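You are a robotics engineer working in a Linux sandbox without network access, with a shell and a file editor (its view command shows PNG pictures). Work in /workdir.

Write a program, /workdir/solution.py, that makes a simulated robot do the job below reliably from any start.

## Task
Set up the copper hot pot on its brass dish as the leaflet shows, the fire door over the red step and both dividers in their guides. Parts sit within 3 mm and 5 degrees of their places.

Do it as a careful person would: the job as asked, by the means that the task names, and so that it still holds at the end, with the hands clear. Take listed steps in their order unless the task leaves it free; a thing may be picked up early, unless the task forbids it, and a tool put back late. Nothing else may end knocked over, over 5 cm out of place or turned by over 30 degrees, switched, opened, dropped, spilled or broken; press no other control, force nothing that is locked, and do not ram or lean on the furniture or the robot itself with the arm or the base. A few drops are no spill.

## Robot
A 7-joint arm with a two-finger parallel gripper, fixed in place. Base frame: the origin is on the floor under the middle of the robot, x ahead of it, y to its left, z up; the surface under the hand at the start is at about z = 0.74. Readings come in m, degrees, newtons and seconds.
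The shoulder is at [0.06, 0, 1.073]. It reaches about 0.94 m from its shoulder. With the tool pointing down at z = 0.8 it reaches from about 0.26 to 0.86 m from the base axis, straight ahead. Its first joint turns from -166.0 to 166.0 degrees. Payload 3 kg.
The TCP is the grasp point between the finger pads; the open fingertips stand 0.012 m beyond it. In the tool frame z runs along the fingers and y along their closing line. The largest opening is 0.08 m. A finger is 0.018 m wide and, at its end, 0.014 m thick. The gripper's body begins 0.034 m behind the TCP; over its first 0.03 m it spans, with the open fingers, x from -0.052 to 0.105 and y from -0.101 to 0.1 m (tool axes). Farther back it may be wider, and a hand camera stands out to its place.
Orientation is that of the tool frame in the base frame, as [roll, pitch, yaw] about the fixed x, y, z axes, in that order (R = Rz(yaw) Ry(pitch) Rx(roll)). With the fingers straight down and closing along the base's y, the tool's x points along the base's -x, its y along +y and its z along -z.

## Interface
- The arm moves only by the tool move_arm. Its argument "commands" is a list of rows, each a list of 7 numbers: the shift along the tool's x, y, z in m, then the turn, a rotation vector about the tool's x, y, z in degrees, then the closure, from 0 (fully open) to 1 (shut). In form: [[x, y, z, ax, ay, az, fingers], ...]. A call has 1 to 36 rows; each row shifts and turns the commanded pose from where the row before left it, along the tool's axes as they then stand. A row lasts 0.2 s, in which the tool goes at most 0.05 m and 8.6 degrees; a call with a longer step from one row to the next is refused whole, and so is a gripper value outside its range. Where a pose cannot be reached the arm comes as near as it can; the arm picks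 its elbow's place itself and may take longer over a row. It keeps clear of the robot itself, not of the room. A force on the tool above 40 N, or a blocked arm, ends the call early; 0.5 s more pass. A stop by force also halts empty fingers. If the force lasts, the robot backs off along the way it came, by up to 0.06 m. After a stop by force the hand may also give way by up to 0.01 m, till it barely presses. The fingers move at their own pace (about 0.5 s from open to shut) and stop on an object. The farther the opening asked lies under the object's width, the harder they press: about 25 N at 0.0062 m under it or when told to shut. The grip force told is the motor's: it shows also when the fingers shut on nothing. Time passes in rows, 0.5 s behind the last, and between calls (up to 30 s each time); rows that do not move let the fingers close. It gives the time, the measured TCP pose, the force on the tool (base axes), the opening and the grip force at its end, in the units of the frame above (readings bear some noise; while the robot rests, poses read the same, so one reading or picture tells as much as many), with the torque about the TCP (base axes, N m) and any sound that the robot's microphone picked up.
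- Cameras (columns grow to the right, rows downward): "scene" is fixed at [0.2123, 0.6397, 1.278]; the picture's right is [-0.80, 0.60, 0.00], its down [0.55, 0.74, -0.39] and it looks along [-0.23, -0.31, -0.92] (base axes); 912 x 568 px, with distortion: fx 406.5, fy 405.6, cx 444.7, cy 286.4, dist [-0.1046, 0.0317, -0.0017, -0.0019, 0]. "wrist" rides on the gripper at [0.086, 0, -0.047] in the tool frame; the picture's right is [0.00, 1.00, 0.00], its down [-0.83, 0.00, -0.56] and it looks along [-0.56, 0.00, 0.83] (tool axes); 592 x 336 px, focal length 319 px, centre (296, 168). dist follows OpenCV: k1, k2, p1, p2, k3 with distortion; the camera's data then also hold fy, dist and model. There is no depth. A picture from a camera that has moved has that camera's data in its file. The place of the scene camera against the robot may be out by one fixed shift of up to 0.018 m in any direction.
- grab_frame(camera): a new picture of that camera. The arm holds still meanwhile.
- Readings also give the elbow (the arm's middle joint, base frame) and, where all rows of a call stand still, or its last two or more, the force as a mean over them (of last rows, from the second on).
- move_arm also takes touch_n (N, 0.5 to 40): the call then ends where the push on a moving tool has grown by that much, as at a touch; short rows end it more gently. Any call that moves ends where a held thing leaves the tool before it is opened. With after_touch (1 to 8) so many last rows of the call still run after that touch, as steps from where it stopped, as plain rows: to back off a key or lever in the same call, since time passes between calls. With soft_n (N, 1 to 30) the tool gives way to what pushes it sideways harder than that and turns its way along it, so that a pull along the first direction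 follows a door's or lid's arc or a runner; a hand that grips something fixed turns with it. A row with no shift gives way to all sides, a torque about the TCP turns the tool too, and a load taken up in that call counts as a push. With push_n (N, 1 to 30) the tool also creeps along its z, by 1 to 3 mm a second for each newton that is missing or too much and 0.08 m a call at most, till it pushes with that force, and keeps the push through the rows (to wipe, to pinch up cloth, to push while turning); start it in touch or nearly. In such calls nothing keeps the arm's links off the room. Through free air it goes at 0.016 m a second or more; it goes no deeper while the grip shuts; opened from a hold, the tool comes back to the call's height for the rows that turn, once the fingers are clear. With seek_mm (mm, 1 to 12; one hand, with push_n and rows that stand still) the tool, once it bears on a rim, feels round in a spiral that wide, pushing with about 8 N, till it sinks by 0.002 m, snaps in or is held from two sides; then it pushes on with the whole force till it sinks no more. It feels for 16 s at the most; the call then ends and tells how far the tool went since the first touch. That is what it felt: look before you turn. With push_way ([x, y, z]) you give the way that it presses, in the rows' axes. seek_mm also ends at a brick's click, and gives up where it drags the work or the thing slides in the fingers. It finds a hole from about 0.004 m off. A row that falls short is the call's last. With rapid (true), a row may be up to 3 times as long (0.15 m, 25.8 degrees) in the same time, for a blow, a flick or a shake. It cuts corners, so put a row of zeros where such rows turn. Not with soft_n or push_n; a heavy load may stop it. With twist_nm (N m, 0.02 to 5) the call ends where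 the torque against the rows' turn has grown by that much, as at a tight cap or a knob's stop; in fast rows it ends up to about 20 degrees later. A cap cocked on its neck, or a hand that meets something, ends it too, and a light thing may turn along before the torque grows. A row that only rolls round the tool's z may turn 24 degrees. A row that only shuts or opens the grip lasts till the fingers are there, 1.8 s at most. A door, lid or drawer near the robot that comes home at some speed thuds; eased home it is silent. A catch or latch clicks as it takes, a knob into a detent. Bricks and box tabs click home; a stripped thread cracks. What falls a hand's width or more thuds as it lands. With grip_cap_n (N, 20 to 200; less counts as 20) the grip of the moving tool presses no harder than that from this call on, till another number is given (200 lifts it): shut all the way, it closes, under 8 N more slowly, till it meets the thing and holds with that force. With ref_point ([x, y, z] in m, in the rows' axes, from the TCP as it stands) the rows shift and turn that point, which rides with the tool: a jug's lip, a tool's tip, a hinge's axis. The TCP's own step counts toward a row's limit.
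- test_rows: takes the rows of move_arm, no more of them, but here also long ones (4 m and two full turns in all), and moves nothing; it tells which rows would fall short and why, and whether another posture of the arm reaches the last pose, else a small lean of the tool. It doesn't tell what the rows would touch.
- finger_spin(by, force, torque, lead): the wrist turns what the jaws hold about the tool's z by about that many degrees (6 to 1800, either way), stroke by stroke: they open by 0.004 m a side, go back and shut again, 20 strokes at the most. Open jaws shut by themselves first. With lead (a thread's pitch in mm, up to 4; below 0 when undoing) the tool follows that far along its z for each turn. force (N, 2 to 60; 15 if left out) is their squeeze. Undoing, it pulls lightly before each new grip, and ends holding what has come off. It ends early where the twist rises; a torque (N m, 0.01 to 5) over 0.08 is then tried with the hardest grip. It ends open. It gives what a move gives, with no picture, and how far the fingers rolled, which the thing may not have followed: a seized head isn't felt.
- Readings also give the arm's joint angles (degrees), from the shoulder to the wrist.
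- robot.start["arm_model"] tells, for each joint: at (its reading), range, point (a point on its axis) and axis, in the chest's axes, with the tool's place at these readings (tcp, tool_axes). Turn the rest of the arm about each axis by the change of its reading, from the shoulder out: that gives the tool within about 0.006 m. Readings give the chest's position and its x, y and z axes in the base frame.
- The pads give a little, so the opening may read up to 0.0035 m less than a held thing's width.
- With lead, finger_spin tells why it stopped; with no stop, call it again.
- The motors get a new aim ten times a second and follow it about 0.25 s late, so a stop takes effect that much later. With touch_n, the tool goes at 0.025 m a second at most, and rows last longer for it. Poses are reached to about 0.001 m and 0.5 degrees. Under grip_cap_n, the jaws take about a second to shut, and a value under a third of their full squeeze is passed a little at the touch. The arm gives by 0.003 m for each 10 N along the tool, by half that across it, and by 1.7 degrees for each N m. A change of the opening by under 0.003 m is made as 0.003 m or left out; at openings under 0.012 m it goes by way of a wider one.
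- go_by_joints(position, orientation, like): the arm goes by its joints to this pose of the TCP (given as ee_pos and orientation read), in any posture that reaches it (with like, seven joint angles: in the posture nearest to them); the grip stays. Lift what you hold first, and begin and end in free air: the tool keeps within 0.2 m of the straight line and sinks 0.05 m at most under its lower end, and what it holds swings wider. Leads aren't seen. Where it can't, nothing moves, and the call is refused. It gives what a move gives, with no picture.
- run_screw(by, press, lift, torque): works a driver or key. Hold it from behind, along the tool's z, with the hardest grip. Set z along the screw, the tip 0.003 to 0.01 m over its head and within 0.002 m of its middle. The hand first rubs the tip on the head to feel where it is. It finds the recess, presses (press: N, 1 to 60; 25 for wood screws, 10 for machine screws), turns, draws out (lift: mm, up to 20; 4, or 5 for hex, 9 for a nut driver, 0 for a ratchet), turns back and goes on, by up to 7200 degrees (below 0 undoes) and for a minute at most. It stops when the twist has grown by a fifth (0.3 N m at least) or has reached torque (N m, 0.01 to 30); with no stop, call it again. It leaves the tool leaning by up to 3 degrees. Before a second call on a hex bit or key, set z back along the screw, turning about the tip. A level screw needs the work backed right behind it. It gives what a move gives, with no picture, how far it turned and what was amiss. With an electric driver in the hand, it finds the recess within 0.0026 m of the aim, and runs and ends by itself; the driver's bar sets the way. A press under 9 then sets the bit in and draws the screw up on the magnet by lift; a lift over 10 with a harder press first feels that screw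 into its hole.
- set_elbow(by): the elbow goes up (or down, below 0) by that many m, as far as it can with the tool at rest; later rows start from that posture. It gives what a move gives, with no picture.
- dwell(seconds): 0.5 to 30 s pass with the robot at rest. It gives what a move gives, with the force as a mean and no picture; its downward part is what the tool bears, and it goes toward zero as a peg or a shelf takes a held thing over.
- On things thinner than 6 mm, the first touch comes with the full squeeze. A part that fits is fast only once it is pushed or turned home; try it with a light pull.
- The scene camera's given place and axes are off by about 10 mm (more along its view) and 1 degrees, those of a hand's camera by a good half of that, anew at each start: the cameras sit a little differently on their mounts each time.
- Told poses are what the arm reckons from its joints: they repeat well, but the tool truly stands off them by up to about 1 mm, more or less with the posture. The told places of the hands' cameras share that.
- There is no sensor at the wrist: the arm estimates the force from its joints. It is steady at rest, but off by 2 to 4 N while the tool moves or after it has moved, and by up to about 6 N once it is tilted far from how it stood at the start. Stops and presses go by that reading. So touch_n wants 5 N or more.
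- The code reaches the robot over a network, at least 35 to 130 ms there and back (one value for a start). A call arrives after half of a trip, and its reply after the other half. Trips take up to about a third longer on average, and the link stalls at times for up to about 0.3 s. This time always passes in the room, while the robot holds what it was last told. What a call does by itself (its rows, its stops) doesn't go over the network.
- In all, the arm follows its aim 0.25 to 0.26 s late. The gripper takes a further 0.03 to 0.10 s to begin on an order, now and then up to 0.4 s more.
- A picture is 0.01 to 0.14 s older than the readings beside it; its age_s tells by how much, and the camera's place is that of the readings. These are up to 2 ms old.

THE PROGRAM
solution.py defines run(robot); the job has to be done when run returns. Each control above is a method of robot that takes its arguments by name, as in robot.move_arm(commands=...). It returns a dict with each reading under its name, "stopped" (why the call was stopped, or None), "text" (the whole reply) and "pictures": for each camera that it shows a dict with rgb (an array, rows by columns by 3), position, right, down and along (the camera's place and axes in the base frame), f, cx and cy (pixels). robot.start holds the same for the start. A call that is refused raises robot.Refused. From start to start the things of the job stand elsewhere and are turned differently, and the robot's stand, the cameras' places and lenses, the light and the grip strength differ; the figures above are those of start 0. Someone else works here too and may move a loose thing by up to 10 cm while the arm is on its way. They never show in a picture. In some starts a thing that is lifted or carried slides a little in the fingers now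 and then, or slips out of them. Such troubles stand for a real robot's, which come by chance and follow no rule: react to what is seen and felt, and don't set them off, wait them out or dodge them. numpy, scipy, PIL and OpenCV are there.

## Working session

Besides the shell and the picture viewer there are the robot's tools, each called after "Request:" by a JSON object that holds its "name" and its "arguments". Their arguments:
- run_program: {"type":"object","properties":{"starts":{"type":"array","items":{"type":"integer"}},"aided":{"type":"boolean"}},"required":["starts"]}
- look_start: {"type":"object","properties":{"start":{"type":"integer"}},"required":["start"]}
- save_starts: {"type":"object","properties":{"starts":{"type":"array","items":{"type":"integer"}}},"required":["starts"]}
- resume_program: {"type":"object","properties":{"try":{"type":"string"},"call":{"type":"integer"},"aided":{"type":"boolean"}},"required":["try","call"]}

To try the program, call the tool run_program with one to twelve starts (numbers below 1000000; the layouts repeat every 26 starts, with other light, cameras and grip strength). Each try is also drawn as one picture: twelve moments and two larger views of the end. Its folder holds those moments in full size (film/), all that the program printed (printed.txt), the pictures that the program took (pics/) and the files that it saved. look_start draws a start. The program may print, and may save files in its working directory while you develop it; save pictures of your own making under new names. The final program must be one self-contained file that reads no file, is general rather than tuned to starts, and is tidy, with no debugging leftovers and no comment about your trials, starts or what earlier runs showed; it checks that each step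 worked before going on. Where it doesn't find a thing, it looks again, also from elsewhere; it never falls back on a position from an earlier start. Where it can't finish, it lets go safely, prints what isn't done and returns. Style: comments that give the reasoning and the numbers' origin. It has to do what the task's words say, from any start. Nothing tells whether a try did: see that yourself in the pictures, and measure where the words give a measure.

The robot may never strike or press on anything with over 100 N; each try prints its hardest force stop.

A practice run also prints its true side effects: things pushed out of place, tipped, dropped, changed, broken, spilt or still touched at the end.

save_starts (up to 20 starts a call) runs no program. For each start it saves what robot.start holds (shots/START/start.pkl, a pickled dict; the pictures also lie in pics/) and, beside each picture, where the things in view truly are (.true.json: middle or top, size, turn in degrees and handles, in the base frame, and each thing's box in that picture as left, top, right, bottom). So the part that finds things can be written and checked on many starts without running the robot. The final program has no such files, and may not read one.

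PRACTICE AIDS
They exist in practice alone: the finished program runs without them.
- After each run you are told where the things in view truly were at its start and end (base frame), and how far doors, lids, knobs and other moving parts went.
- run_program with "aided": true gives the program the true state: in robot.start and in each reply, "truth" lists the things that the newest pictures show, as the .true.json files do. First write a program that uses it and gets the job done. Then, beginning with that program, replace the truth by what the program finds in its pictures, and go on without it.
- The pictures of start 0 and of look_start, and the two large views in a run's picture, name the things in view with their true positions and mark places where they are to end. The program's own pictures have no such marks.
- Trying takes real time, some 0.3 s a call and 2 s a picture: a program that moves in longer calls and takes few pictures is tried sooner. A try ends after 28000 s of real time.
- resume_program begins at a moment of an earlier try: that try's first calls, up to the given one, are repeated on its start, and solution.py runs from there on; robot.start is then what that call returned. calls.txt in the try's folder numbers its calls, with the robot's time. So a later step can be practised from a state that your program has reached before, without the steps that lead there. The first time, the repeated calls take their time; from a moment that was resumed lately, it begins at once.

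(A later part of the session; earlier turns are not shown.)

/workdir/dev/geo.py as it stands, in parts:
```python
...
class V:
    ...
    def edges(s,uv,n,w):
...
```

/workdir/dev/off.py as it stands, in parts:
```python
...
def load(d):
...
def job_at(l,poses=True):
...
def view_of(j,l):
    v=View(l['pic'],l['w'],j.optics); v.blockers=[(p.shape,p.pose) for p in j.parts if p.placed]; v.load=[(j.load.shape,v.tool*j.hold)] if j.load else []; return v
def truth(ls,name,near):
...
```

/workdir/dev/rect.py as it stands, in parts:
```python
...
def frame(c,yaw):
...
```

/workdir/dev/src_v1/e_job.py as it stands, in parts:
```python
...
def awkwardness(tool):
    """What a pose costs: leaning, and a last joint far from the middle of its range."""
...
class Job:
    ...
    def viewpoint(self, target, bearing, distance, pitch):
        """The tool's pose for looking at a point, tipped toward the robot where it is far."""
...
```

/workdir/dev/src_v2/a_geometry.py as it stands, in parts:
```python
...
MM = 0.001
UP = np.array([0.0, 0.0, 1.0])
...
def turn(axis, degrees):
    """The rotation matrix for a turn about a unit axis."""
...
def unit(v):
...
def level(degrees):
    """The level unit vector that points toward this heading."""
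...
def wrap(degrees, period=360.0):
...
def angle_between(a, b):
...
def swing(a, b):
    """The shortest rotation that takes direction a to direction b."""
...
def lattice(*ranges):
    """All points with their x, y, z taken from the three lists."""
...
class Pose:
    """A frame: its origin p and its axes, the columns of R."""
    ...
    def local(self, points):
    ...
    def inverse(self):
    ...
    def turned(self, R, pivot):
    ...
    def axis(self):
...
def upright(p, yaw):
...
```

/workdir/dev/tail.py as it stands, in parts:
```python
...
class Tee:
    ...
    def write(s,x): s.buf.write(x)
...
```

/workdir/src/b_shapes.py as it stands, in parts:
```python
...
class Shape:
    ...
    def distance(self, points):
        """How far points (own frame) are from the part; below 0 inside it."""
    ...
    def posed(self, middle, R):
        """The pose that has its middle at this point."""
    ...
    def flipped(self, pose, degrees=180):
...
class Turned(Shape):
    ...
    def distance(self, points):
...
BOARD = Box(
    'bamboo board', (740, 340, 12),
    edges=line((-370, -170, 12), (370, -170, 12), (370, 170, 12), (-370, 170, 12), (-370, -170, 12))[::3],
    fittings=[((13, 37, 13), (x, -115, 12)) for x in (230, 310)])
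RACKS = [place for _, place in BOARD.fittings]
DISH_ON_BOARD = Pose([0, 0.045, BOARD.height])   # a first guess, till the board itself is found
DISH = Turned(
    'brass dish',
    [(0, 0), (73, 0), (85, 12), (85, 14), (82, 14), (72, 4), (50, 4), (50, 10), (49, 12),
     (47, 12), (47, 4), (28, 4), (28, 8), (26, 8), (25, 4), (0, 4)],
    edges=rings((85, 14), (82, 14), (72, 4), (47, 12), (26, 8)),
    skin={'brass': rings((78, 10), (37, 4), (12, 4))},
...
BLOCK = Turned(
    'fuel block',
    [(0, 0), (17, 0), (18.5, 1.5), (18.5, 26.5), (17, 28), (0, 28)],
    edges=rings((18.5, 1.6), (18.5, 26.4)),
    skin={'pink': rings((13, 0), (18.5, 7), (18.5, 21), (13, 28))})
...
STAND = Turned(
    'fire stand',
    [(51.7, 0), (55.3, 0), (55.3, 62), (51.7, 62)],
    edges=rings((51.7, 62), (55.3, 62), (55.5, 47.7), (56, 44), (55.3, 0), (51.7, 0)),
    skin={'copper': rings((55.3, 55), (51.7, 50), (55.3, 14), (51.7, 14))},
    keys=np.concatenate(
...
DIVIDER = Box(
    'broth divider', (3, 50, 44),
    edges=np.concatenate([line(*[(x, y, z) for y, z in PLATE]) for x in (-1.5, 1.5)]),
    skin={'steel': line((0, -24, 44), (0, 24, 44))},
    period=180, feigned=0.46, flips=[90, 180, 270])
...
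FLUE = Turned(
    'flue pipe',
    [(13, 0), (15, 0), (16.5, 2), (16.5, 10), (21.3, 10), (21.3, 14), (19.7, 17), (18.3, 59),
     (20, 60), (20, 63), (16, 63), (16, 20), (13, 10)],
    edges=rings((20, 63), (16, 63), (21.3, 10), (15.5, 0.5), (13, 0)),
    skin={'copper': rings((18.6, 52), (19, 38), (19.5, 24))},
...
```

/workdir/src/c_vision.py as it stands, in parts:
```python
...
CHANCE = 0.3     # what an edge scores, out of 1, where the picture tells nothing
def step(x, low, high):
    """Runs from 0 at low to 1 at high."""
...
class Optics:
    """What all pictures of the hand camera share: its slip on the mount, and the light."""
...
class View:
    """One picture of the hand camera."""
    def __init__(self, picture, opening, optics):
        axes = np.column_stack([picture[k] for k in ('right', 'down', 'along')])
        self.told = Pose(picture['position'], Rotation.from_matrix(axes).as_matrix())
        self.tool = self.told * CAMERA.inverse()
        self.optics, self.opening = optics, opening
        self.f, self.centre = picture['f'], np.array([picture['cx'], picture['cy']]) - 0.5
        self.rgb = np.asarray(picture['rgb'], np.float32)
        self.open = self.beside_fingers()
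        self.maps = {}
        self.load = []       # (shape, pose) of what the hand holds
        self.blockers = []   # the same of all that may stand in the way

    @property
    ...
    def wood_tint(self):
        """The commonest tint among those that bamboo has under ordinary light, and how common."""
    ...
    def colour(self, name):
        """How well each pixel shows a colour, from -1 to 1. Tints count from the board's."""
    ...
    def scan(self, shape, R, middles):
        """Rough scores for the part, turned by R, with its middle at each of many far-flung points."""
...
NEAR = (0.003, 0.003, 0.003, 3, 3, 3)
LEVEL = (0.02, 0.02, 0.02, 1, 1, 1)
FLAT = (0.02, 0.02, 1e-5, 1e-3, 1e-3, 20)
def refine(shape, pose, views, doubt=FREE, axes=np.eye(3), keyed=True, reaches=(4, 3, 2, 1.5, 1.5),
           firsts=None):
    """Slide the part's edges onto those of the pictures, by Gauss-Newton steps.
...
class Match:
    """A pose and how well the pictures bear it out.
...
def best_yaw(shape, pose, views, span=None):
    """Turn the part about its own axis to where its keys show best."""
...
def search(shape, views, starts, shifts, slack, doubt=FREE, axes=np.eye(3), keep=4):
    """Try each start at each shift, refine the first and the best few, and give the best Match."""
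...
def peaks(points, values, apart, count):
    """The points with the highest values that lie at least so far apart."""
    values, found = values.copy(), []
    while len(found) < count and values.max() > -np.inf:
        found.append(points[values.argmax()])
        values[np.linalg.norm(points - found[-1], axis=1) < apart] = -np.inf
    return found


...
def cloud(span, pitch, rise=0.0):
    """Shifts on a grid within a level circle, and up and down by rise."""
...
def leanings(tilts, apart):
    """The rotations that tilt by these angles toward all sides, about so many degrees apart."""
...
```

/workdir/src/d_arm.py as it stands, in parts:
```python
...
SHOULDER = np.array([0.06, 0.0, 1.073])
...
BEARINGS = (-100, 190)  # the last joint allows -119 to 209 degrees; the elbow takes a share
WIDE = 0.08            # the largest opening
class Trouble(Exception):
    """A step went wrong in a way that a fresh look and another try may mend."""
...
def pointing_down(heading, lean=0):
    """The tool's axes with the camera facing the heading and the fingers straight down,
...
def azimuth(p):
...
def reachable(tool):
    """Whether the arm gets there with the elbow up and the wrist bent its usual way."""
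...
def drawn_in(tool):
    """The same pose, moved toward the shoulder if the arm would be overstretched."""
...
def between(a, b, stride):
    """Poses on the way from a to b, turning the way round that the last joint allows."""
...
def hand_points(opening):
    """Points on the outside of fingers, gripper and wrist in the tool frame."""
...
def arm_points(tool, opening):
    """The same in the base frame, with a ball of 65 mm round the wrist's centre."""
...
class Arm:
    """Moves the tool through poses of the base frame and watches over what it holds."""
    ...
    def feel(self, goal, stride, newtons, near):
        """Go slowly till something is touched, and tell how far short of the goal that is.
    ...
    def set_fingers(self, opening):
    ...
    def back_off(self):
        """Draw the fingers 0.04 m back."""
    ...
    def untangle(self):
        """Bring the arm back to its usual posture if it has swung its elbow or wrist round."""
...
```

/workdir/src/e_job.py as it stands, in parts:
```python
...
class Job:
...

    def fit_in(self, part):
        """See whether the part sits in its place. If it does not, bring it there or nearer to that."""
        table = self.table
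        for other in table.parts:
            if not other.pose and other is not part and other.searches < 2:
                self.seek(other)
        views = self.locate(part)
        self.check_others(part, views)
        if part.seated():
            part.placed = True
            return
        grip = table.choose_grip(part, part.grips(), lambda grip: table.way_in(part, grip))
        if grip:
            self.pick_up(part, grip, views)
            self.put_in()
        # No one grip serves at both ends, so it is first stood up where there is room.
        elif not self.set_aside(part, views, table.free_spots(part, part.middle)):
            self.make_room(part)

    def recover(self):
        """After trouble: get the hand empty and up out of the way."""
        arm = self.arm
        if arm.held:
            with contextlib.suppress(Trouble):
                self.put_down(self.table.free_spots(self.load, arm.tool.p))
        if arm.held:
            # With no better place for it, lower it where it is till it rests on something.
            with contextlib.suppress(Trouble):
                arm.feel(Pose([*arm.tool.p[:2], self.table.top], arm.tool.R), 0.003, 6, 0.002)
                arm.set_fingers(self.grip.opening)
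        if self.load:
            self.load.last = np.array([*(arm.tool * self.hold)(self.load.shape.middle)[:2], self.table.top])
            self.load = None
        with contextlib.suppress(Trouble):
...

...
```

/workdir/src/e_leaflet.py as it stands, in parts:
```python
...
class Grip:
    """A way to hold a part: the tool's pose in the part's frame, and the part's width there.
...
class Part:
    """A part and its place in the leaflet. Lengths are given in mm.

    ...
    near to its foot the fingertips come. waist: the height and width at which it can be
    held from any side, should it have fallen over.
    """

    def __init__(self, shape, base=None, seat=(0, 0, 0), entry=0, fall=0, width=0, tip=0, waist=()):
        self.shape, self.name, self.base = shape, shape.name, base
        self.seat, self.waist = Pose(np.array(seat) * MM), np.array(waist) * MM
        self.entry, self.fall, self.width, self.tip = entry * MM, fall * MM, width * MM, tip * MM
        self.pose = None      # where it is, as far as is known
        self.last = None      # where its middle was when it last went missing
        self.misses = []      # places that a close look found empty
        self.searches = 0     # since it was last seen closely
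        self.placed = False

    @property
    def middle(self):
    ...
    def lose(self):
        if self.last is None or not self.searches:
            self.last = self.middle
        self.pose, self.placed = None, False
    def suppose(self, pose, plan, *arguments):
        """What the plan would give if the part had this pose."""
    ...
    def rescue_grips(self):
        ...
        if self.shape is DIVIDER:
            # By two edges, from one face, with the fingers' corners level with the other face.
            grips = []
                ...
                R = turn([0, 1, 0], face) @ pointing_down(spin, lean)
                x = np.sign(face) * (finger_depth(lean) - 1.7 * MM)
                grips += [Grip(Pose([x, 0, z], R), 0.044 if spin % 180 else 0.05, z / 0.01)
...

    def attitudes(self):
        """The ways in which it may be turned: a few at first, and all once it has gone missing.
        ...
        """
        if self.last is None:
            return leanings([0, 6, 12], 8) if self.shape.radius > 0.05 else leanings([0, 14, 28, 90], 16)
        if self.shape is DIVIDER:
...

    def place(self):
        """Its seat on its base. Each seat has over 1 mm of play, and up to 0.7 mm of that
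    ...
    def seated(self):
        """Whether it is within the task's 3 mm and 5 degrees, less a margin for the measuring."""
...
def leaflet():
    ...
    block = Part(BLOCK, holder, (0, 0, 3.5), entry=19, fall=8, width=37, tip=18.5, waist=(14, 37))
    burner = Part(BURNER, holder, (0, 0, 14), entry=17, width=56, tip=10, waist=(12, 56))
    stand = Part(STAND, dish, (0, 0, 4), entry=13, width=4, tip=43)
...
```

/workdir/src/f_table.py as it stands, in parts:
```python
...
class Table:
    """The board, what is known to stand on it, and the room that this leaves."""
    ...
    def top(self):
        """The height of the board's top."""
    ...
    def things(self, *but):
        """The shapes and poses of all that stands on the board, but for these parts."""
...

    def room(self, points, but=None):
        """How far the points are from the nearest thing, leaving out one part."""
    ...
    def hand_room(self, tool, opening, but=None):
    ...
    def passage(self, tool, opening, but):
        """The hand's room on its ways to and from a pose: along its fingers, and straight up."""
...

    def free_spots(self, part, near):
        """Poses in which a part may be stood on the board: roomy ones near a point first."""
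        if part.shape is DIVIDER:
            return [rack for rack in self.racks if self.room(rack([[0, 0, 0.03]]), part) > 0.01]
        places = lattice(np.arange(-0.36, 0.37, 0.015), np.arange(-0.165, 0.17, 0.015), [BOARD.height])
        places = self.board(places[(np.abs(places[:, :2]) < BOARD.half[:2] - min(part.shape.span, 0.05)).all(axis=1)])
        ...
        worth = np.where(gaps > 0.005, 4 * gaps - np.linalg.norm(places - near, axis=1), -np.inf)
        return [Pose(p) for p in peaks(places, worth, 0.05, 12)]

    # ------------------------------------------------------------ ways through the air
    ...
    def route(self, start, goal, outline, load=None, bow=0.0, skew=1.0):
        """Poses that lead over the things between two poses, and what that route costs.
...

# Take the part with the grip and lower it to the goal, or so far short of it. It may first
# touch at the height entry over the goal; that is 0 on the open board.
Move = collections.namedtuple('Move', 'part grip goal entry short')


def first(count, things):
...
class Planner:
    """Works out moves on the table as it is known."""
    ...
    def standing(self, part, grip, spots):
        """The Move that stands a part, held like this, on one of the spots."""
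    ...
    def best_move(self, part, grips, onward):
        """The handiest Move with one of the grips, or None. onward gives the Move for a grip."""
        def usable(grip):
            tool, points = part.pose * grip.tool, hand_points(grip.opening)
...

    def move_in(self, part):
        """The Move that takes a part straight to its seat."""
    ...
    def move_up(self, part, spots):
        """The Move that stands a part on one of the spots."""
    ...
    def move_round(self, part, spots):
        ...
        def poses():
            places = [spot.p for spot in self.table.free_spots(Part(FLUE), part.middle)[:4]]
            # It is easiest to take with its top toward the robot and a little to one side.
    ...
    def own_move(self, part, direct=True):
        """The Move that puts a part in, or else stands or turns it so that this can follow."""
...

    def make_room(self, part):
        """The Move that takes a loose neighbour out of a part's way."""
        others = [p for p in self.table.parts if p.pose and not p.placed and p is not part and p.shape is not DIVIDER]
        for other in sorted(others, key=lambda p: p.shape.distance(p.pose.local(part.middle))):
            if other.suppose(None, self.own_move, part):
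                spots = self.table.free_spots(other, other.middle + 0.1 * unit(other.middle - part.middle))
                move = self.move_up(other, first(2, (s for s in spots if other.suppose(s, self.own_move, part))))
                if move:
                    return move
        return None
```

```bash
cd /workdir && mv src/e_job.py dev/e_job_old.py && python3 - <<'EOF'
import re
def sub(f, a, b):
    s=open(f).read(); assert s.count(a)==1, (f, a[:50], s.count(a)); open(f,'w').write(s.replace(a,b))
f='src/e_leaflet.py'
s=open(f).read()
i=s.index('    def attitudes(self):'); j=s.index('    def place(self):')
open(f,'w').write(s[:i]+s[j:])
sub(f,'''    held from any side, should it have fallen over.
    """

    def __init__(self, shape, base=None, seat=(0, 0, 0), entry=0, fall=0, width=0, tip=0, waist=()):
        self.shape, self.name, self.base = shape, shape.name, base
''','''    held from any side, should it have fallen over. hides: the parts that it covers up.
    """

    def __init__(self, shape, base=None, seat=(0, 0, 0), entry=0, fall=0, width=0, tip=0, waist=(), hides=()):
        self.shape, self.name, self.base, self.hides = shape, shape.name, base, hides
''')
sub(f,'''        self.last = None      # where its middle was when it last went missing
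        self.misses = []      # places that a close look found empty
        self.searches = 0     # since it was last seen closely
''','''        self.last = None      # where its middle was when it went missing, till it is seen closely
        self.searches = 0     # made since then
        self.misses = []      # places that a close look found empty
''')
sub(f,'''        if self.last is None or not self.searches:
''','''        if self.last is None:
''')
sub(f,"with the fingers' corners level with the other face.","with the fingers' corners 0.5 mm short of the other face.")
sub(f,'- 1.7 * MM)','- MM)')
sub(f,'waist=(12, 56))','waist=(12, 56), hides=(holder, block))')
sub(f,'tip=81)','tip=81, hides=(burner, stand))')
sub(f,'tip=28)','tip=28, hides=(pot, near, far))')

f='src/f_table.py'
sub(f,'''    def free_spots(self, part, near):
        """Poses in which a part may be stood on the board: roomy ones near a point first."""
        if part.shape is DIVIDER:
            return [rack for rack in self.racks if self.room(rack([[0, 0, 0.03]]), part) > 0.01]
''','''    def free_places(self, part, near):
        """Points of the board where a part has room: roomy ones near a point first."""
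''')
sub(f,'''        return [Pose(p) for p in peaks(places, worth, 0.05, 12)]
''','''        return peaks(places, worth, 0.05, 12)

    def free_spots(self, part, near):
        """Poses in which a part may be stood."""
        if part.shape is DIVIDER:
            return [rack for rack in self.racks if self.room(rack([[0, 0, 0.03]]), part) > 0.01]
        return [Pose(place) for place in self.free_places(part, near)]

    def over_dish(self, point, margin):
        return np.linalg.norm((point - self.dish.middle)[:2]) < DISH.radius + margin
''')
sub(f,'''# Take the part with the grip and lower it to the goal, or so far short of it. It may first
# touch at the height entry over the goal; that is 0 on the open board.
Move = collections.namedtuple('Move', 'part grip goal entry short')
''','''# Take the part, at its pose start, with the grip and lower it to the goal, or so far short of
# it. It may first touch at the height entry over the goal; that is 0 on the open board.
Move = collections.namedtuple('Move', 'part grip goal entry short start', defaults=[None])
''')
s=open(f).read()
i=s.index('        def usable(grip):'); j=s.index('    def move_in(self, part):')
open(f,'w').write(s[:i]+'''        def usable(start, grip):
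            tool, points = start * grip.tool, hand_points(grip.opening)
            return (tool.axis[2] < -0.5 and abs(tool.R[2, 1]) < 0.75 and reachable(tool)
                    and part.shape.distance(grip.tool(points[points[:, 2] < -0.03])).min() > 0.002)

        # The block is the same at both ends, so either will do for its top.
        starts = [part.pose] + [BLOCK.flipped(part.pose)] * (part.shape is BLOCK)
        priced = [(awkwardness(start * grip.tool) + grip.cost, start, grip)
                  for start in starts for grip in grips if usable(start, grip)]
        least, best = np.inf, None
        for cost, start, grip in sorted(priced, key=lambda choice: choice[0]):
            if cost >= least:
                break
            tool = start * grip.tool
            room = self.table.hand_room(tool, grip.opening, part)
            room = min(room, self.table.passage(tool, grip.opening, part)) if room > 0 else room
            # Places are known to about 1.5 mm. So 3 mm of room cost as much as a lean of
            # 14 degrees or a fall of 12 mm into the seat, and 8 mm cost nothing.
            cost += max(8 - room / MM, 0) ** 2 / 6
            move = room > 0 and cost < least and onward(grip)
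            if move:
                # Letting go of a tilted part is a risk too.
                cost += move.short / 0.003 + (move.goal.tilt / 4 if move.goal.tilt < 80 else 0)
                if cost < least:
                    least, best = cost, move._replace(start=start)
        return best

'''+s[j:])
sub(f,"places = [spot.p for spot in self.table.free_spots(Part(FLUE), part.middle)[:4]]","places = self.table.free_places(part, part.middle)[:4]")
EOF
cat > src/g_finder.py <<'EOF'
# ---------------------------------------------------------------- finding parts in pictures

SURE = 25   # a find that is worth more needs no comparing with others


class Finder:
    """Finds the table's parts in pictures."""

    def __init__(self, table):
        self.table = table

    def aim(self, views, part):
        """Let the pictures allow for all that may hide this part."""
        for view in views:
            view.blockers = self.table.things(part)

    def attitudes(self, part, fallen):
        """The ways in which a part may be turned: a few as a rule, but any after a fall.

        They lie so close together that no point of the part is more than about 8 mm off.
        """
        shape = part.shape
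        known = [R @ part.pose.R for R in leanings([0, 8], 8)] if part.pose else []
        if shape is DIVIDER:
            loose = [R @ turn(UP, a) @ turn([0, 1, 0], 90)
                     for R in leanings([0, 20, 40, 60, 80], 25) for a in range(0, 90, 15)]
            return known + [self.table.board.R] + loose * fallen
        if shape.radius < 0.05:
            return known + (leanings(range(0, 181, 18), 20) if fallen else leanings([0, 14, 28, 90], 16))
        if fallen and shape is not DISH:
            return known + (leanings(range(0, 91, 10), 11) if shape is STAND else leanings(range(0, 65, 8), 9))
        return known + leanings([0, 6, 12], 8)

    def fit(self, part, views, starts, span):
        """The best Match of a part within span of the poses to start from."""
        shape, fallen = part.shape, part.last is not None
        self.aim(views, part)
        matches = [search(shape, views, starts, cloud(span, 0.003, 0.009), 0.003, keep=4 + len(starts) // 40)]
        if part.pose:
            matches.append(search(shape, views, [part.pose], cloud(5 * MM, MM, MM), MM, NEAR))
        pose = max(matches, key=lambda m: m.score).pose
        if fallen:
            # A finer round, also with the other ends that it may have come to rest on.
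            for pose in [pose] + [shape.flipped(pose, degrees) for degrees in shape.flips]:
                starts = [pose.turned(R, pose(shape.middle)) for R in leanings([0, 7], 8)]
                matches.append(search(shape, views, starts, cloud(0.006, 0.002, 0.004), 0.002, keep=2))
        if shape.keys is not None:
            matches = [Match(shape, refine(shape, best_yaw(shape, m.pose, views), views), views)
                       for m in (matches if fallen else [max(matches, key=lambda m: m.score)])]
        # In doubt it stands the right way up.
        match = max(matches, key=lambda m: m.score * (1 + 0.05 * m.pose.axis[2]))
        if fallen:
            match.believable &= self.covered(part, match.pose, views) < match.score / 3
        if shape is BLOCK and match.pose.tilt > 90:
            match.pose = shape.flipped(match.pose)
        return match

    def measure(self, part, views):
        """The best Match of a part in close pictures of the place where it should be."""
        turns = self.attitudes(part, part.last is not None)
        return self.fit(part, views, [part.shape.posed(part.middle, R) for R in turns], 0.018)

    def covered(self, part, pose, views):
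        """How much of the other parts' score a part at this pose would hide.

        Where they show right through it, its edges are only borrowed from them.
        """
        total = 0
        for other in self.table.parts:
            if other.pose and other is not part:
                for sign, extra in ((1, []), (-1, [(part.shape, pose)])):
                    for view in views:
                        view.blockers = self.table.things(part, other) + extra
                    total += sign * Match(other.shape, other.pose, views).score
        self.aim(views, part)
        return total

    def places(self, part, near):
        """Where a part may be: within 0.14 m of a point, or else anywhere beside the others.
        Their height is halfway between the table's and the board's."""
        places = self.table.board(lattice(np.arange(-0.5, 0.5, 0.006), np.arange(-0.24, 0.24, 0.006), [0.009]))
        if near is not None:
            return places[np.linalg.norm((places - near)[:, :2], axis=1) < 0.14]
        for other in self.table.parts:
            if other.pose and other is not part and other.shape is not DIVIDER:
                places = places[np.linalg.norm((places - other.middle)[:, :2], axis=1) > other.shape.radius]
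        return places

    def outline_leads(self, part, views, places, turns, relief):
        """Groups of poses at which the pictures show something of the part's outline.

        It is tried on the board, and with a relief also on top of what stands there.
        """
        shape, found = part.shape, []
        for R in turns:
            hull = (shape.hull - shape.middle) @ R.T
            middles = places - UP * hull[:, 2].min()
            if relief:
                rises = (relief(middles[:, None] + hull[::3]) - hull[::3, 2]).max(axis=1) - middles[:, 2]
                middles = np.concatenate([middles, (middles + rises[:, None] * UP)[rises > 0.008]])
            scores = sum(view.scan(shape, R, middles) for view in views)
            found += [(scores[i], middles[i], R) for i in peaks(middles, scores, 0.03, 6)]
        found.sort(key=lambda lead: -lead[0])
        middles = np.array([middle for _, middle, _ in found])
        return [first(8, (shape.posed(middle, R) for _, middle, R in found if np.linalg.norm(middle - middles[i]) < 0.02))
                for i in peaks(middles, np.array([score for score, _, _ in found]), 0.02, 6)]

    def leads(self, part, views, near):
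        """Groups of poses from which to start fits for a missing part, the likeliest first."""
        table, shape = self.table, part.shape
        places, turns = self.places(part, near), self.attitudes(part, part.last is not None)
        relief = table.relief(part) if near is not None else None
        if shape is DIVIDER:
            yield from ([rack] for rack in table.free_spots(part, None))
        if relief and part.base and part.base.placed:
            yield [part.place()]
        if shape.radius < 0.05:
            # Small parts show best by their colour.
            feet = places
            if relief:
                rises = relief(places) - places[:, 2]
                feet = np.concatenate([places, (places + rises[:, None] * UP)[rises > 0.008]])
            for i in peaks(feet, spots(shape, views, feet + shape.middle), 0.03, 8):
                poses = [shape.posed(feet[i], R) for R in turns]
                yield [pose.shifted(UP * (feet[i, 2] - pose(shape.hull)[:, 2].min())) for pose in poses]
        if relief:
            yield from self.outline_leads(part, views, places, turns, relief)
        elif shape.radius > 0.05:
            # Far from where it fell, a big part stands, or has rolled there.
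            rough = leanings([0, 90] if shape is STAND and part.last is not None else [0], 11)
            for group in self.outline_leads(part, views, places, rough, None):
                yield group + [shape.posed(group[0](shape.middle), R) for R in self.attitudes(part, False)]

    def spot(self, part, views, near=None):
        """The likeliest pose of a missing part in these pictures, or None, and what that is worth."""
        best, found = 4, None   # a divider seen from afar, the faintest part, is worth 6
        for starts in self.leads(part, views, near):
            match = self.fit(part, views, starts, 0.015)
            # What a close look has not borne out counts half each time.
            misses = sum(np.linalg.norm(match.pose(part.shape.middle) - miss) < 0.025 for miss in part.misses)
            worth = match.score * (match.edges - CHANCE) / 2 ** misses
            if match.believable and worth > best and self.possible(part, match.pose):
                best, found = worth, match.pose
                if worth > SURE:
                    break
        return found, best

    def possible(self, part, pose):
        """Whether a part could rest so: neither afloat, nor sunk in, nor in another's place."""
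        twins = [p for p in self.table.parts if p.shape is part.shape and p is not part and p.pose]
        return (abs(self.table.room(pose(part.shape.hull), part)) < 0.008
                and all(np.linalg.norm(p.middle - pose(part.shape.middle)) > 0.015 for p in twins))

    def settle(self, divider):
        """A divider that lies rests on what is under it; one in a rack shows where the slot is."""
        table, pose = self.table, divider.pose
        if pose.tilt > 60:
            if abs(pose.R[2, 0]) > 0.99 and divider.middle[2] < table.top + 0.004:
                pose = pose.turned(swing(pose.R[:, 0], np.sign(pose.R[2, 0]) * UP), divider.middle)
            divider.pose = pose.shifted(-UP * table.room(pose(DIVIDER.hull), divider))
        table.racks = [Pose([*pose.p[:2], rack.p[2]], rack.R)
                       if np.linalg.norm(divider.middle - rack(DIVIDER.middle)) < 0.004 else rack for rack in table.racks]

    def notice(self, views, but=None):
        """Give up the places of loose parts which these pictures should show and do not.

        The dish counts as loose till the first part sits on it.
        """
        parts = self.table.parts
        for part in [p for p in parts if not p.placed] + [self.table.dish] * (not parts[1].placed):
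            if not part.pose or part is but:
                continue
            self.aim(views, part)
            sight = Match(part.shape, part.pose, views)
            if sight.count < 60 or sight.seen < 0.3:
                continue
            pose = refine(part.shape, part.pose, views, NEAR, reaches=(6, 4, 2, 1.5))
            match = max(sight, Match(part.shape, pose, views), key=lambda m: m.score)
            shifted = np.linalg.norm(match.pose(part.shape.middle) - part.middle)
            # Bright metal mirrors its neighbours, so a wrong colour counts only with weak edges.
            if match.edges < (0.55 if match.colour < 0.35 else 0.3) or (part.placed and shifted > 0.004):
                print(f'{part.name}: it has been moved')
                part.lose()
            elif match.believable and not part.placed:
                part.pose = match.pose


EOF
cat > src/h_job.py <<'EOF'
# ---------------------------------------------------------------- the job

class Job:
    def __init__(self, robot):
        self.robot, self.arm, self.optics, self.table = robot, Arm(robot), Optics(), Table()
        self.finder, self.planner = Finder(self.table), Planner(self.table)
        self.load = None      # the part in the hand
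        self.grip = None      # how it is held
        self.knocker = None   # a part that may have knocked the stack

    @property
    def hold(self):
        """The load's pose in the tool frame."""
        return self.grip.tool.inverse()

    def outline(self, tool):
        """Points on the outside of the hand and its load, with the tool at this pose."""
        points = arm_points(tool, self.arm.held or WIDE)
        return np.concatenate([points, (tool * self.hold)(self.load.shape.hull)]) if self.load else points

    def travel(self, goal):
        """Take the empty hand to a pose, over the things in between."""
        self.arm.move(*self.table.route(self.arm.tool, goal, self.outline)[0], stride=0.045)

    def carry(self, goal):
        """Lift the load clear and take it to a pose, by the route on which a fall would do least harm."""
        lifted = drawn_in(self.arm.tool.shifted(0.03 * UP))
        bends = [(0, 1), *itertools.product((-0.04, 0.04, -0.08, 0.08), (0.5, 1, 2))]
        way, _ = min((self.table.route(lifted, goal, self.outline, self.load, *bend) for bend in bends),
                     key=lambda route: route[1])
        self.arm.move(lifted, stride=0.008)
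        self.arm.move(*way, stride=0.03)

    # ------------------------------------------------------------ looking

    def picture(self):
        return View(self.robot.grab_frame(camera='wrist')['pictures']['wrist'], self.arm.width, self.optics)

    def look(self, target, side, distance, pitch=56):
        """A picture of a point from a side, which counts from the board's far side.

        Where the hand has no room there, it goes round and back as little as it needs.
        """
        bearing = wrap(self.table.board.yaw + 90 - azimuth(target)) + side
        changes = itertools.product(np.arange(0, 0.2, 0.02), np.arange(-105, 106, 15))
        for back, aside in sorted(changes, key=lambda c: c[0] / 0.02 + abs(c[1]) / 10):
            tool = viewpoint(target, np.clip(bearing + aside, BEARINGS[0] + 15, BEARINGS[1] - 15),
                             distance + back, pitch)
            if reachable(tool) and self.table.hand_room(tool, WIDE) > 0.025:
                self.arm.opening = WIDE
                self.travel(tool)
                return self.picture()
        raise Trouble('there is no room to look at it')

    def find_dish(self):
        """Sweep round from high up till the dish shows, and guess the board from it."""
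        arm, table = self.arm, self.table
        start = azimuth(np.array(self.robot.start['ee_pos']))
        # The hand starts over the table. From there it goes to the robot's front first, and
        # never far behind the robot, where the room is unknown.
        for heading in [start, *np.clip(start + np.array([-35, 35, -70, 70]) * np.sign(start), -110, 110)]:
            arm.move(Pose([*arm.tool.p[:2], 1.08], arm.tool.R),
                     Pose([*(SHOULDER + 0.46 * level(heading))[:2], 1.08], pointing_down(heading)))
            view = self.picture()
            self.optics.wood = view.wood_tint()[1]
            # The table is at about 0.74 m, the board 12 mm thick.
            places = cloud(0.42, 0.006) + [*(SHOULDER + 0.62 * level(heading))[:2], 0.752]
            for i in peaks(places, view.scan(DISH, np.eye(3), places + DISH.middle), 0.05, 3):
                match = search(DISH, [view], [Pose(places[i])], cloud(0.009, 0.003, 0.018), 0.003, LEVEL)
                if match.believable and match.edges > 0.45 and match.seen > 0.7:
                    table.dish.pose = upright(match.pose.p, best_yaw(DISH, match.pose, [view]).yaw)
                    table.board = table.dish.pose * DISH_ON_BOARD.inverse()
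                    return
        raise Trouble('it is nowhere to be seen')

    def calibrate(self):
        """Find the camera's slip on its mount from how the dish looks from all sides."""
        dish = self.table.dish
        views = [self.look(dish.middle, side, distance, pitch) for side, distance, pitch
                 in ((-75, 0.25, 56), (0, 0.28, 42), (10, 0.2, 56), (90, 0.24, 72), (170, 0.25, 56))]
        self.optics.wood = max(view.wood_tint() for view in views)[1]
        firsts = [search(DISH, [view], [dish.pose], cloud(0.03, 0.003, 0.018), 0.003, LEVEL).pose
                  for view in views]
        firsts = [best_yaw(DISH, pose, [view]) for pose, view in zip(firsts, views)]
        pose = refine(DISH, upright(firsts[0].p, firsts[0].yaw), views, (0.03, 0.03, 0.03, 1e-3, 1e-3, 20),
                      reaches=(2, 4, 3, 2, 1.5, 1.5, 1.5), firsts=firsts)
        if min(Match(DISH, pose, [view]).edges for view in views) < 0.45:
            self.optics.slip = Pose()
            raise Trouble('its pictures do not agree')
        dish.pose, dish.placed = pose, True
        self.table.board = pose * DISH_ON_BOARD.inverse()

    def overview(self, side):
        """Three pictures that together show the whole board and the table round it."""
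        targets = self.table.board(lattice([-0.26, 0, 0.26], [-0.065], [0.03]))
        distances = np.linalg.norm(targets - self.arm.tool.p, axis=1)
        return [self.look(target, side, 0.38, 62) for target in targets[::1 if distances[0] < distances[2] else -1]]

    def survey(self, views):
        """Find the parts, the big ones first."""
        for part in sorted(self.table.parts, key=lambda p: -p.shape.radius):
            part.pose = part.pose or self.finder.spot(part, views)[0]

    def get_bearings(self):
        """Find the dish, the camera's slip, the board's outline and all the parts."""
        table = self.table
        self.find_dish()
        self.calibrate()
        views = self.overview(0)
        starts = [table.board * upright((0, 0, 0), a) for a in (0, -2, 2, -5, 5)]
        table.board = search(BOARD, views, starts, cloud(0.11, 0.004), 0.004, FLAT).pose
        table.racks = [table.board * rack for rack in RACKS]
        self.finder.notice(views)
        self.survey(views)
        return True

    def seek(self, part):
        """Search for a missing part: round its last place first, then on the whole table."""
        finder, pose, worth = self.finder, None, 0
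        # Each new search looks from other sides.
        aside = (0, 70, -45, 130)[part.searches % 4]
        part.searches += 1
        if part.last is not None:
            views = [self.look(part.last, aside + side, 0.33, 62) for side in (25, -25)]
            finder.notice(views)
            pose, worth = finder.spot(part, views, part.last)
        for side in (0, 50, -50):
            if worth > SURE or (pose and side):
                break
            views = self.overview(side)
            finder.notice(views)
            pose, worth = max((pose, worth), finder.spot(part, views), key=lambda find: find[1])
        part.pose = pose

    def locate(self, part):
        """Measure a part closely from two sides, and give the pictures."""
        for sides in ((55, -55), (100, -10), (140, 30)):
            if not part.pose:
                self.seek(part)
            if not part.pose:
                raise Trouble('it is nowhere to be seen')
            views = [self.look(part.middle, side, 0.15 + part.shape.radius) for side in sides]
            match = self.finder.measure(part, views)
            # Each picture must show it there, or it was moved between them.
            if match.believable and min(Match(part.shape, match.pose, [v]).edges for v in views) > 0.3:
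                part.pose, part.last, part.searches = match.pose, None, 0
                if part.shape is DIVIDER:
                    self.finder.settle(part)
                return views
            part.misses.append(part.middle)
            part.lose()
        raise Trouble('its pictures do not agree')

    def check_others(self, part, views):
        """Stop the step if these pictures show that another part has been moved."""
        known = [p for p in self.table.parts if p.pose]
        self.finder.notice(views, but=part)
        if not all(p.pose for p in known):
            raise Trouble('things round it have changed')

    # ------------------------------------------------------------ handling

    def approach(self, part, grip, views):
        """Bring the fingers to 45 mm from the grip and take a last look."""
        shape, tool = part.shape, part.pose * grip.tool
        self.arm.opening = grip.opening
        self.travel(drawn_in(tool.shifted(-0.045 * tool.axis)))
        view = self.picture()
        self.check_others(part, [view])
        self.finder.aim(views + [view], part)
        again = Match(shape, refine(shape, part.pose, [view], (0.003, 0.003, 0.001, 1, 1, 1)), [view])
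        if again.edges < (0.5 if again.colour < 0.35 else 0.3) or np.linalg.norm(again.pose.p - part.pose.p) > 0.003:
            part.lose()
            raise Trouble('it is no longer where it was')
        part.pose = refine(shape, part.pose, views + [view], reaches=(2, 1.5, 1.5))
        if shape is DIVIDER:
            self.finder.settle(part)

    def take(self, part, grip):
        """Close the fingers on the part with this grip."""
        arm, tool = self.arm, part.pose * grip.tool
        arm.move(tool.shifted(-0.03 * tool.axis), stride=0.01)
        if arm.feel(tool, 0.003, 8, 0.003) > 0.003:
            raise Trouble('the fingers met something on their way down')
        if part.shape is DIVIDER and abs(part.pose.R[2, 0]) > 0.9999:
            # It lies flat and is only 3 mm thick: the fingertips go on till they feel what it lies on.
            arm.feel(tool.shifted(-0.004 * UP), MM / 2, 6, 0.004)
            part.pose = part.pose.shifted(UP * (arm.tool.p[2] - tool.p[2] + MM / 2))
        arm.set_fingers(0)
        # The pads give by up to 3.5 mm, and more on a narrow edge.
        if not max(grip.width - 0.006, grip.width / 2) < arm.width < grip.width + 0.004:
            arm.set_fingers(grip.opening)
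            raise Trouble('the fingers did not close on it')
        # Closing centres the part between the pads; along them it stays as it stood.
        hold = grip.tool.inverse()
        hold = hold.shifted((arm.tool.local(part.pose.p) - hold.p) * [1, 0, 1])
        arm.held, self.load, self.grip, part.pose = arm.width, part, Grip(hold.inverse(), grip.width), None

    def lower(self, move):
        """Lower the load by touch to the move's goal.

        Where it meets a rim on its way, it is tried again 1.5 mm to each side. If it is past
        the rim and gets no deeper from any side, it has slid down in the fingers and is home.
        """
        arm, tool = self.arm, move.goal * self.grip.tool
        asides = [np.zeros(3)] + [1.5 * MM * level(move.goal.yaw + a) for a in (0, 180, 90, 270)]
        over, stops = move.entry + 0.004, []
        for aside in asides:
            arm.feel(tool.shifted(aside + max(over, 0.006) * UP), 0.004, 12, 0.002)
            arm.feel(tool.shifted(aside + (move.short or -0.003) * UP), MM, 6, 0.003 if move.short else 0.005)
            stops.append(arm.tool.p[2] - tool.p[2])
            slid = len(stops) == len(asides) and stops[-1] < min(move.entry - 0.003, min(stops) + 0.002)
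            if stops[-1] < move.short + 0.003 or slid or not move.entry:
                return
            over = max(move.entry, stops[-1]) + 0.004
            arm.move(tool.shifted(aside + over * UP), stride=0.008)
        raise Trouble('it does not go in')

    def deliver(self, move):
        """Carry the load to the move's goal, let go and back away."""
        goal = move.goal
        self.carry(goal.shifted((max(move.entry, 0.015) + 0.02) * UP) * self.grip.tool)
        self.lower(move)
        self.arm.set_fingers(self.grip.opening)
        # What is let go on the edge of its foot falls back on it.
        self.load.pose = upright([*goal.p[:2], self.table.top], goal.yaw) if 5 < goal.tilt < 50 else goal
        self.load = None
        self.arm.back_off()

    # ------------------------------------------------------------ the steps

    def check_stack(self):
        """After a knock: follow the dish, should it have slid, and doubt the parts in sight on it."""
        dish, stack = self.table.dish, [p for p in self.table.parts[1:] if p.placed]
        self.knocker, before = None, dish.pose
        self.locate(dish)
        # Less than 1.5 mm and 2 degrees is within what two pictures can tell.
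        if np.linalg.norm(dish.pose.p - before.p) < 1.5 * MM and abs(wrap(dish.pose.yaw - before.yaw)) < 2:
            dish.pose = before
        dish.placed, hidden = True, [other for part in stack for other in part.hides]
        for part in stack:
            part.pose, part.placed = dish.pose * before.inverse() * part.pose, part in hidden

    def fit_in(self, part):
        """See whether the part sits in its place. If it does not, bring it there or nearer to that."""
        table, planner = self.table, self.planner
        for other in table.parts:
            if not other.pose and other is not part and other.searches < 2:
                self.seek(other)
        views = self.locate(part)
        self.check_others(part, views)
        if part.seated():
            part.placed, self.knocker = True, None
            return
        move = None
        if part is self.knocker:
            # A broad part that lies on the stack hides it, and so is first put aside.
            if part.shape.radius > 0.027 and table.over_dish(part.middle, 0):
                move = planner.own_move(part, direct=False)
            if not move:
                self.check_stack()
                return
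        for twin in table.parts:
            # Of the two dividers, one that stands goes first.
            if (twin.shape is part.shape and twin.pose and not twin.placed and twin.pose.tilt < 20 < part.pose.tilt):
                part.pose, twin.pose = twin.pose, part.pose
                return
        move = move or planner.own_move(part) or planner.make_room(part)
        if not move:
            raise Trouble('there is no way to take hold of it')
        if move.part is not part:
            views = self.locate(move.part)
            move = planner.make_room(part, move.part)
        move.part.pose = move.start
        self.approach(move.part, move.grip, views)
        self.take(move.part, move.grip)
        self.deliver(move)

    def recover(self):
        """After trouble: get the hand empty and up out of the way."""
        arm, table = self.arm, self.table
        if self.load and table.over_dish(arm.tool.p, self.load.shape.radius + 0.02):
            self.knocker = self.load
        move = arm.held and self.planner.standing(self.load, self.grip, table.free_spots(self.load, arm.tool.p))
        if move:
            with contextlib.suppress(Trouble):
                self.deliver(move)
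        if arm.held:
            # With no better place for it, lower it where it is till it rests on something.
            with contextlib.suppress(Trouble):
                arm.feel(Pose([*arm.tool.p[:2], table.top], arm.tool.R), 0.003, 6, 0.002)
                arm.set_fingers(self.grip.opening)
        if self.load:
            self.load.last = np.array([*(arm.tool * self.hold)(self.load.shape.middle)[:2], table.top])
            self.load = None
        with contextlib.suppress(Trouble):
            arm.back_off()
            arm.untangle()

    def attempt(self, name, step, *arguments):
        """Take a step and tell whether it is done; where it goes wrong, say why and recover."""
        try:
            return step(*arguments)
        except (Trouble, self.robot.Refused) as trouble:
            print(f'{name}: {trouble}')
            self.recover()
            return False

    def work(self):
        """Work through the leaflet, always at the first part that is not in its place."""
        if not any(self.attempt(DISH.name, self.get_bearings) for _ in range(3)):
            return
        tries = collections.Counter()
        for part in iter(lambda: next((p for p in self.table.parts if not p.placed), None), None):
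            tries[part] += 1
            if tries[part] > 14 or part.searches > 4:
                return
            self.attempt(part.name, self.fit_in, part)


def run(robot):
    job = Job(robot)
    job.work()
    job.recover()
    left = [part.name for part in job.table.parts if not part.placed]
    print('Not done. Not in place: ' + ', '.join(left) if left else 'The hot pot is set up.')
EOF
python3 - <<'EOF'
def sub(f, a, b):
    s=open(f).read(); assert s.count(a)==1, (f, a[:50], s.count(a)); open(f,'w').write(s.replace(a,b))
f='/workdir/src/c_vision.py'
sub(f,'''    """The points with the highest values that lie at least so far apart."""
    values, found = values.copy(), []
    while len(found) < count and values.max() > -np.inf:
        found.append(points[values.argmax()])
        values[np.linalg.norm(points - found[-1], axis=1) < apart] = -np.inf
''','''    """The indices of the points with the highest values that lie at least so far apart."""
    values, found = values.copy(), []
    while len(found) < count and values.max(initial=-np.inf) > -np.inf:
        found.append(values.argmax())
        values[np.linalg.norm(points - points[found[-1]], axis=1) < apart] = -np.inf
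''')
sub(f,'''        self.load = []       # (shape, pose) of what the hand holds
        self.blockers = []   # the same of all that may stand in the way
''','''        self.blockers = []   # the shapes and poses of all that may stand in the way
''')
f='/workdir/src/f_table.py'
sub(f,"return peaks(places, worth, 0.05, 12)","return places[peaks(places, worth, 0.05, 12)]")
sub(f,'''    def make_room(self, part):
        """The Move that takes a loose neighbour out of a part's way."""
        others = [p for p in self.table.parts if p.pose and not p.placed and p is not part and p.shape is not DIVIDER]
        for other in sorted(others, key=lambda p: p.shape.distance(p.pose.local(part.middle))):
            if other.suppose(None, self.own_move, part):
                spots = self.table.free_spots(other, other.middle + 0.1 * unit(other.middle - part.middle))
                move = self.move_up(other, first(2, (s for s in spots if other.suppose(s, self.own_move, part))))
                if move:
                    return move
        return None
''','''    def hindrances(self, part):
        """The loose parts without any one of which this part could be moved, the nearest first."""
        others = [p for p in self.table.parts if p.pose and not p.placed and p is not part and p.shape is not DIVIDER]
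        others.sort(key=lambda p: p.shape.distance(p.pose.local(part.middle)))
        return (other for other in others if other.suppose(None, self.own_move, part))

    def move_away(self, other, part):
        """The Move that takes another part out of this one's way."""
        spots = self.table.free_spots(other, other.middle + 0.1 * unit(other.middle - part.middle))
        return self.move_up(other, first(2, (spot for spot in spots if other.suppose(spot, self.own_move, part))))
''')
f='/workdir/src/h_job.py'
s=open(f).read()
i=s.index('    def fit_in(self, part):'); j=s.index('    def recover(self):')
open(f,'w').write(s[:i]+'''    def make(self, move, views):
        """Carry out a move, if there is one, and tell whether there was."""
        if move:
            move.part.pose = move.start
            self.approach(move.part, move.grip, views)
            self.take(move.part, move.grip)
            self.deliver(move)
        return bool(move)

    def make_room(self, part):
        """Take away the loose part that keeps the hand from this one."""
        for other in self.planner.hindrances(part):
            views = self.locate(other)
            if self.make(self.planner.move_away(other, part), views):
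                return
        raise Trouble('there is no way to take hold of it')

    def fit_in(self, part):
        """See whether the part sits in its place. If it does not, bring it there or nearer to that."""
        table, planner = self.table, self.planner
        for other in table.parts:
            if not other.pose and other is not part and other.searches < 2:
                self.seek(other)
        views = self.locate(part)
        self.check_others(part, views)
        twin = next((p for p in table.twins(part) if not p.placed), None)
        if part.seated():
            part.placed = True
        elif part is self.knocker:
            # A broad part that lies on the stack hides it, and so is first put aside.
            hides = part.shape.radius > 0.027 and table.over_dish(part.middle, 0)
            if not (hides and self.make(planner.own_move(part, direct=False), views)):
                self.check_stack()
        elif twin and twin.pose.tilt < 20 < part.pose.tilt:
            # A divider that stands goes first, which frees its rack for the fallen one.
            part.pose, twin.pose = twin.pose, part.pose
        elif not self.make(planner.own_move(part), views):
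            self.make_room(part)

'''+s[j:])
sub('/workdir/src/f_table.py','''    def room(self, points, but=None):''','''    def twins(self, part):
        """The other parts of its kind whose places are known."""
        return [p for p in self.parts if p.shape is part.shape and p is not part and p.pose]

    def room(self, points, but=None):''')
sub('/workdir/src/g_finder.py','''        twins = [p for p in self.table.parts if p.shape is part.shape and p is not part and p.pose]
        return (abs(self.table.room(pose(part.shape.hull), part)) < 0.008
                and all(np.linalg.norm(p.middle - pose(part.shape.middle)) > 0.015 for p in twins))
''','''        middle = pose(part.shape.middle)
        return (abs(self.table.room(pose(part.shape.hull), part)) < 0.008
                and all(np.linalg.norm(twin.middle - middle) > 0.015 for twin in self.table.twins(part)))
''')
EOF
tail -c 200 src/f_table.py | cat -A | tail -3; printf '\n\n' >> src/f_table.py
cat > dev/o6.py <<'EOF'
# offline planning through the whole job on each layout
exec(open('/workdir/dev/off.py').read())
def layout(k):
    b,ps=pickle.load(open('/workdir/dev/cache/%d.pkl'%k,'rb')); T=Table(); T.board=Pose(*b)
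    for p,q in zip(T.parts,ps): p.pose=Pose(*q)
    for p,r in zip([p for p in T.parts if p.shape is DIVIDER],RACKS): p.pose=T.board*r
    T.dish.placed=True; T.racks=[T.board*r for r in RACKS]
    return T
if __name__=='__main__':
  for k in list(range(26))[int(sys.argv[1])::2]:
    T=layout(k); P=Planner(T); o='%2d'%k; t0=time.time()
    for p in T.parts[1:]:
        m=P.own_move(p)
        if not m: o+=' [%s STUCK]'%p.name
        elif not m.entry: o+=' [%s regrip]'%p.name
        else:
            t=m.start*m.grip.tool; a,b,c=angle_between(t.axis,-UP),m.short*1000,1000*T.hand_room(t,m.grip.opening,p)
            if a>20 or b>8 or c<5: o+=' %s %.0f°/%.0f/%.0f'%(p.name[-4:],a,b,c)
        p.pose=p.place(); p.placed=True
    print(o,'%.0fs'%(time.time()-t0),flush=True)
EOF
sed -i 's/; v.load=\[(j.load.shape,v.tool\*j.hold)\] if j.load else \[\]//' dev/off.py
(python3 dev/o6.py 0 > /tmp/o0 2>&1 & python3 dev/o6.py 1 > /tmp/o1 2>&1; wait; sort -n /tmp/o0 /tmp/o1)
```

```text
        return self.move_up(other, first(2, (spot for spot in spots if other.suppose(spot, self.own_move, part))))$
$
$
 0  lid 25°/0/21 2s
 1 2s
 2 lock 21°/0/16 1s
 3 ider 0°/0/5 2s
 4 2s
 5  lid 32°/0/27 2s
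 6 lock 21°/0/17  lid 24°/0/28 2s
 7 lder 26°/0/8 lock 29°/1/14 ider 0°/0/2 2s
 8  lid 40°/0/11 2s
 9 2s
10 [fuel block regrip] 4s
11 lock 25°/1/9 1s
12 2s
13 ider 8°/11/4  lid 40°/0/12 2s
14 lock 23°/1/10 2s
15 2s
16 lder 1°/0/3 lock 22°/1/13 2s
17 2s
18 lock 29°/1/15  lid 32°/0/27 2s
19 1s
20 2s
21 pipe 0°/0/5 1s
22 2s
23 2s
24  lid 26°/0/26 2s
25 2s
```

```bash
cd /workdir && python3 - <<'EOF'
s=open('src/f_table.py').read().rstrip('\n')+'\n\n\n'; open('src/f_table.py','w').write(s)
EOF
cat > dev/o7.py <<'EOF'
exec(open('/workdir/dev/off.py').read())
def trial(run,ids,name,near,true=None,verbose=False,k=0):
    L=load('/workdir/runs/'+run)
    l=L[ids[0]]; j=job_at(l); T=j.table; F=j.finder
    c=[p for p in T.parts if p.name==name]; part=next((p for p in c if not p.pose),c[k])
    if true is None: t=truth([L[i] for i in ids],name,np.array(near)); true=np.array(t['centre']); tt=t['tilt']
    else: tt=-1
    part.pose=None; part.placed=False; part.last=np.array(near if near is not None else true)
    vs=[view_of(j,L[i]) for i in ids]
    old=F.fit
    def fit(*a):
        t=time.time(); m=old(*a)
        if verbose: print('    ',(m.pose(part.shape.middle)-true)*1000,'tilt %.0f score %.0f e %.2f c %.2f n %d seen %.2f worth %.1f cov %.0f'%(m.pose.tilt,m.score,m.edges,m.colour,m.count,m.seen,m.score*(m.edges-CHANCE),F.covered(part,m.pose,vs)),m.believable,F.possible(part,m.pose),'%.0fs'%(time.time()-t))
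        return m
    F.fit=fit
    t=time.time(); r,w=F.spot(part,vs,None if near is None else np.array(near))
    print(run,ids,name,'->',r and ((r(part.shape.middle)-true)*1000,'tilt %.0f/%d'%(r.tilt,tt)),'worth %.0f  %.0fs'%(w,time.time()-t),flush=True)
    return j,part,vs,r
if __name__=='__main__':
  F=np.array([-0.098, 0.583, 0.773]); V=len(sys.argv)>2
  cases=[('019_start160',(30,31),'fire stand',[.42,.42,.752],np.array([0.467,0.424,0.807])),
  ('019_start161',(48,49),'fire stand',[.17,.64,.752],np.array([0.149,0.669,0.812])),
  ('019_start165',(55,56),'broth divider',[.42,.57,.752],np.array([0.442,0.594,0.753])),
  ('018_start159',(78,79),'flue pipe',[.2,.55,.752],F),
  ('018_start159',(82,83),'flue pipe',[.258,.588,.9],F),
  ('018_start159',(86,87),'flue pipe',[.258,.67,.9],F),
  ('018_start176',(85,86),'flue pipe',[.48,.54,.93],np.array([0.48, 0.549, 0.932])),
  ('017_start150',(13,14),'fuel holder',[.3,.51,.752],np.array([0.277,0.538,0.777]))]
  for c in cases[int(sys.argv[1])::2]: trial(*c,verbose=V)
EOF
(python3 dev/o7.py 0 > /tmp/o0 2>&1 & python3 dev/o7.py 1 > /tmp/o1 2>&1; wait; cat /tmp/o0 /tmp/o1)
```

```text
019_start160 (30, 31) fire stand -> (array([ 1.8, -0.5,  0.6]), 'tilt 90/-1') worth 94  34s
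019_start165 (55, 56) broth divider -> (array([ 0.4, -0.5, -0. ]), 'tilt 89/-1') worth 55  4s
018_start159 (82, 83) flue pipe -> (array([335.2,  43.3,  15.7]), 'tilt 107/-1') worth 23  49s
018_start176 (85, 86) flue pipe -> (array([ 0.7,  6.1, -4. ]), 'tilt 57/-1') worth 29  28s
019_start161 (48, 49) fire stand -> (array([ 0.6, -0.1, -0.3]), 'tilt 42/-1') worth 171  40s
018_start159 (78, 79) flue pipe -> (array([333.3,  47.4,  -4. ]), 'tilt 126/-1') worth 37  5s
018_start159 (86, 87) flue pipe -> None worth 4  45s
017_start150 (13, 14) fuel holder -> (array([ 0. , -0.8,  0.1]), 'tilt 52/-1') worth 33  2s
```

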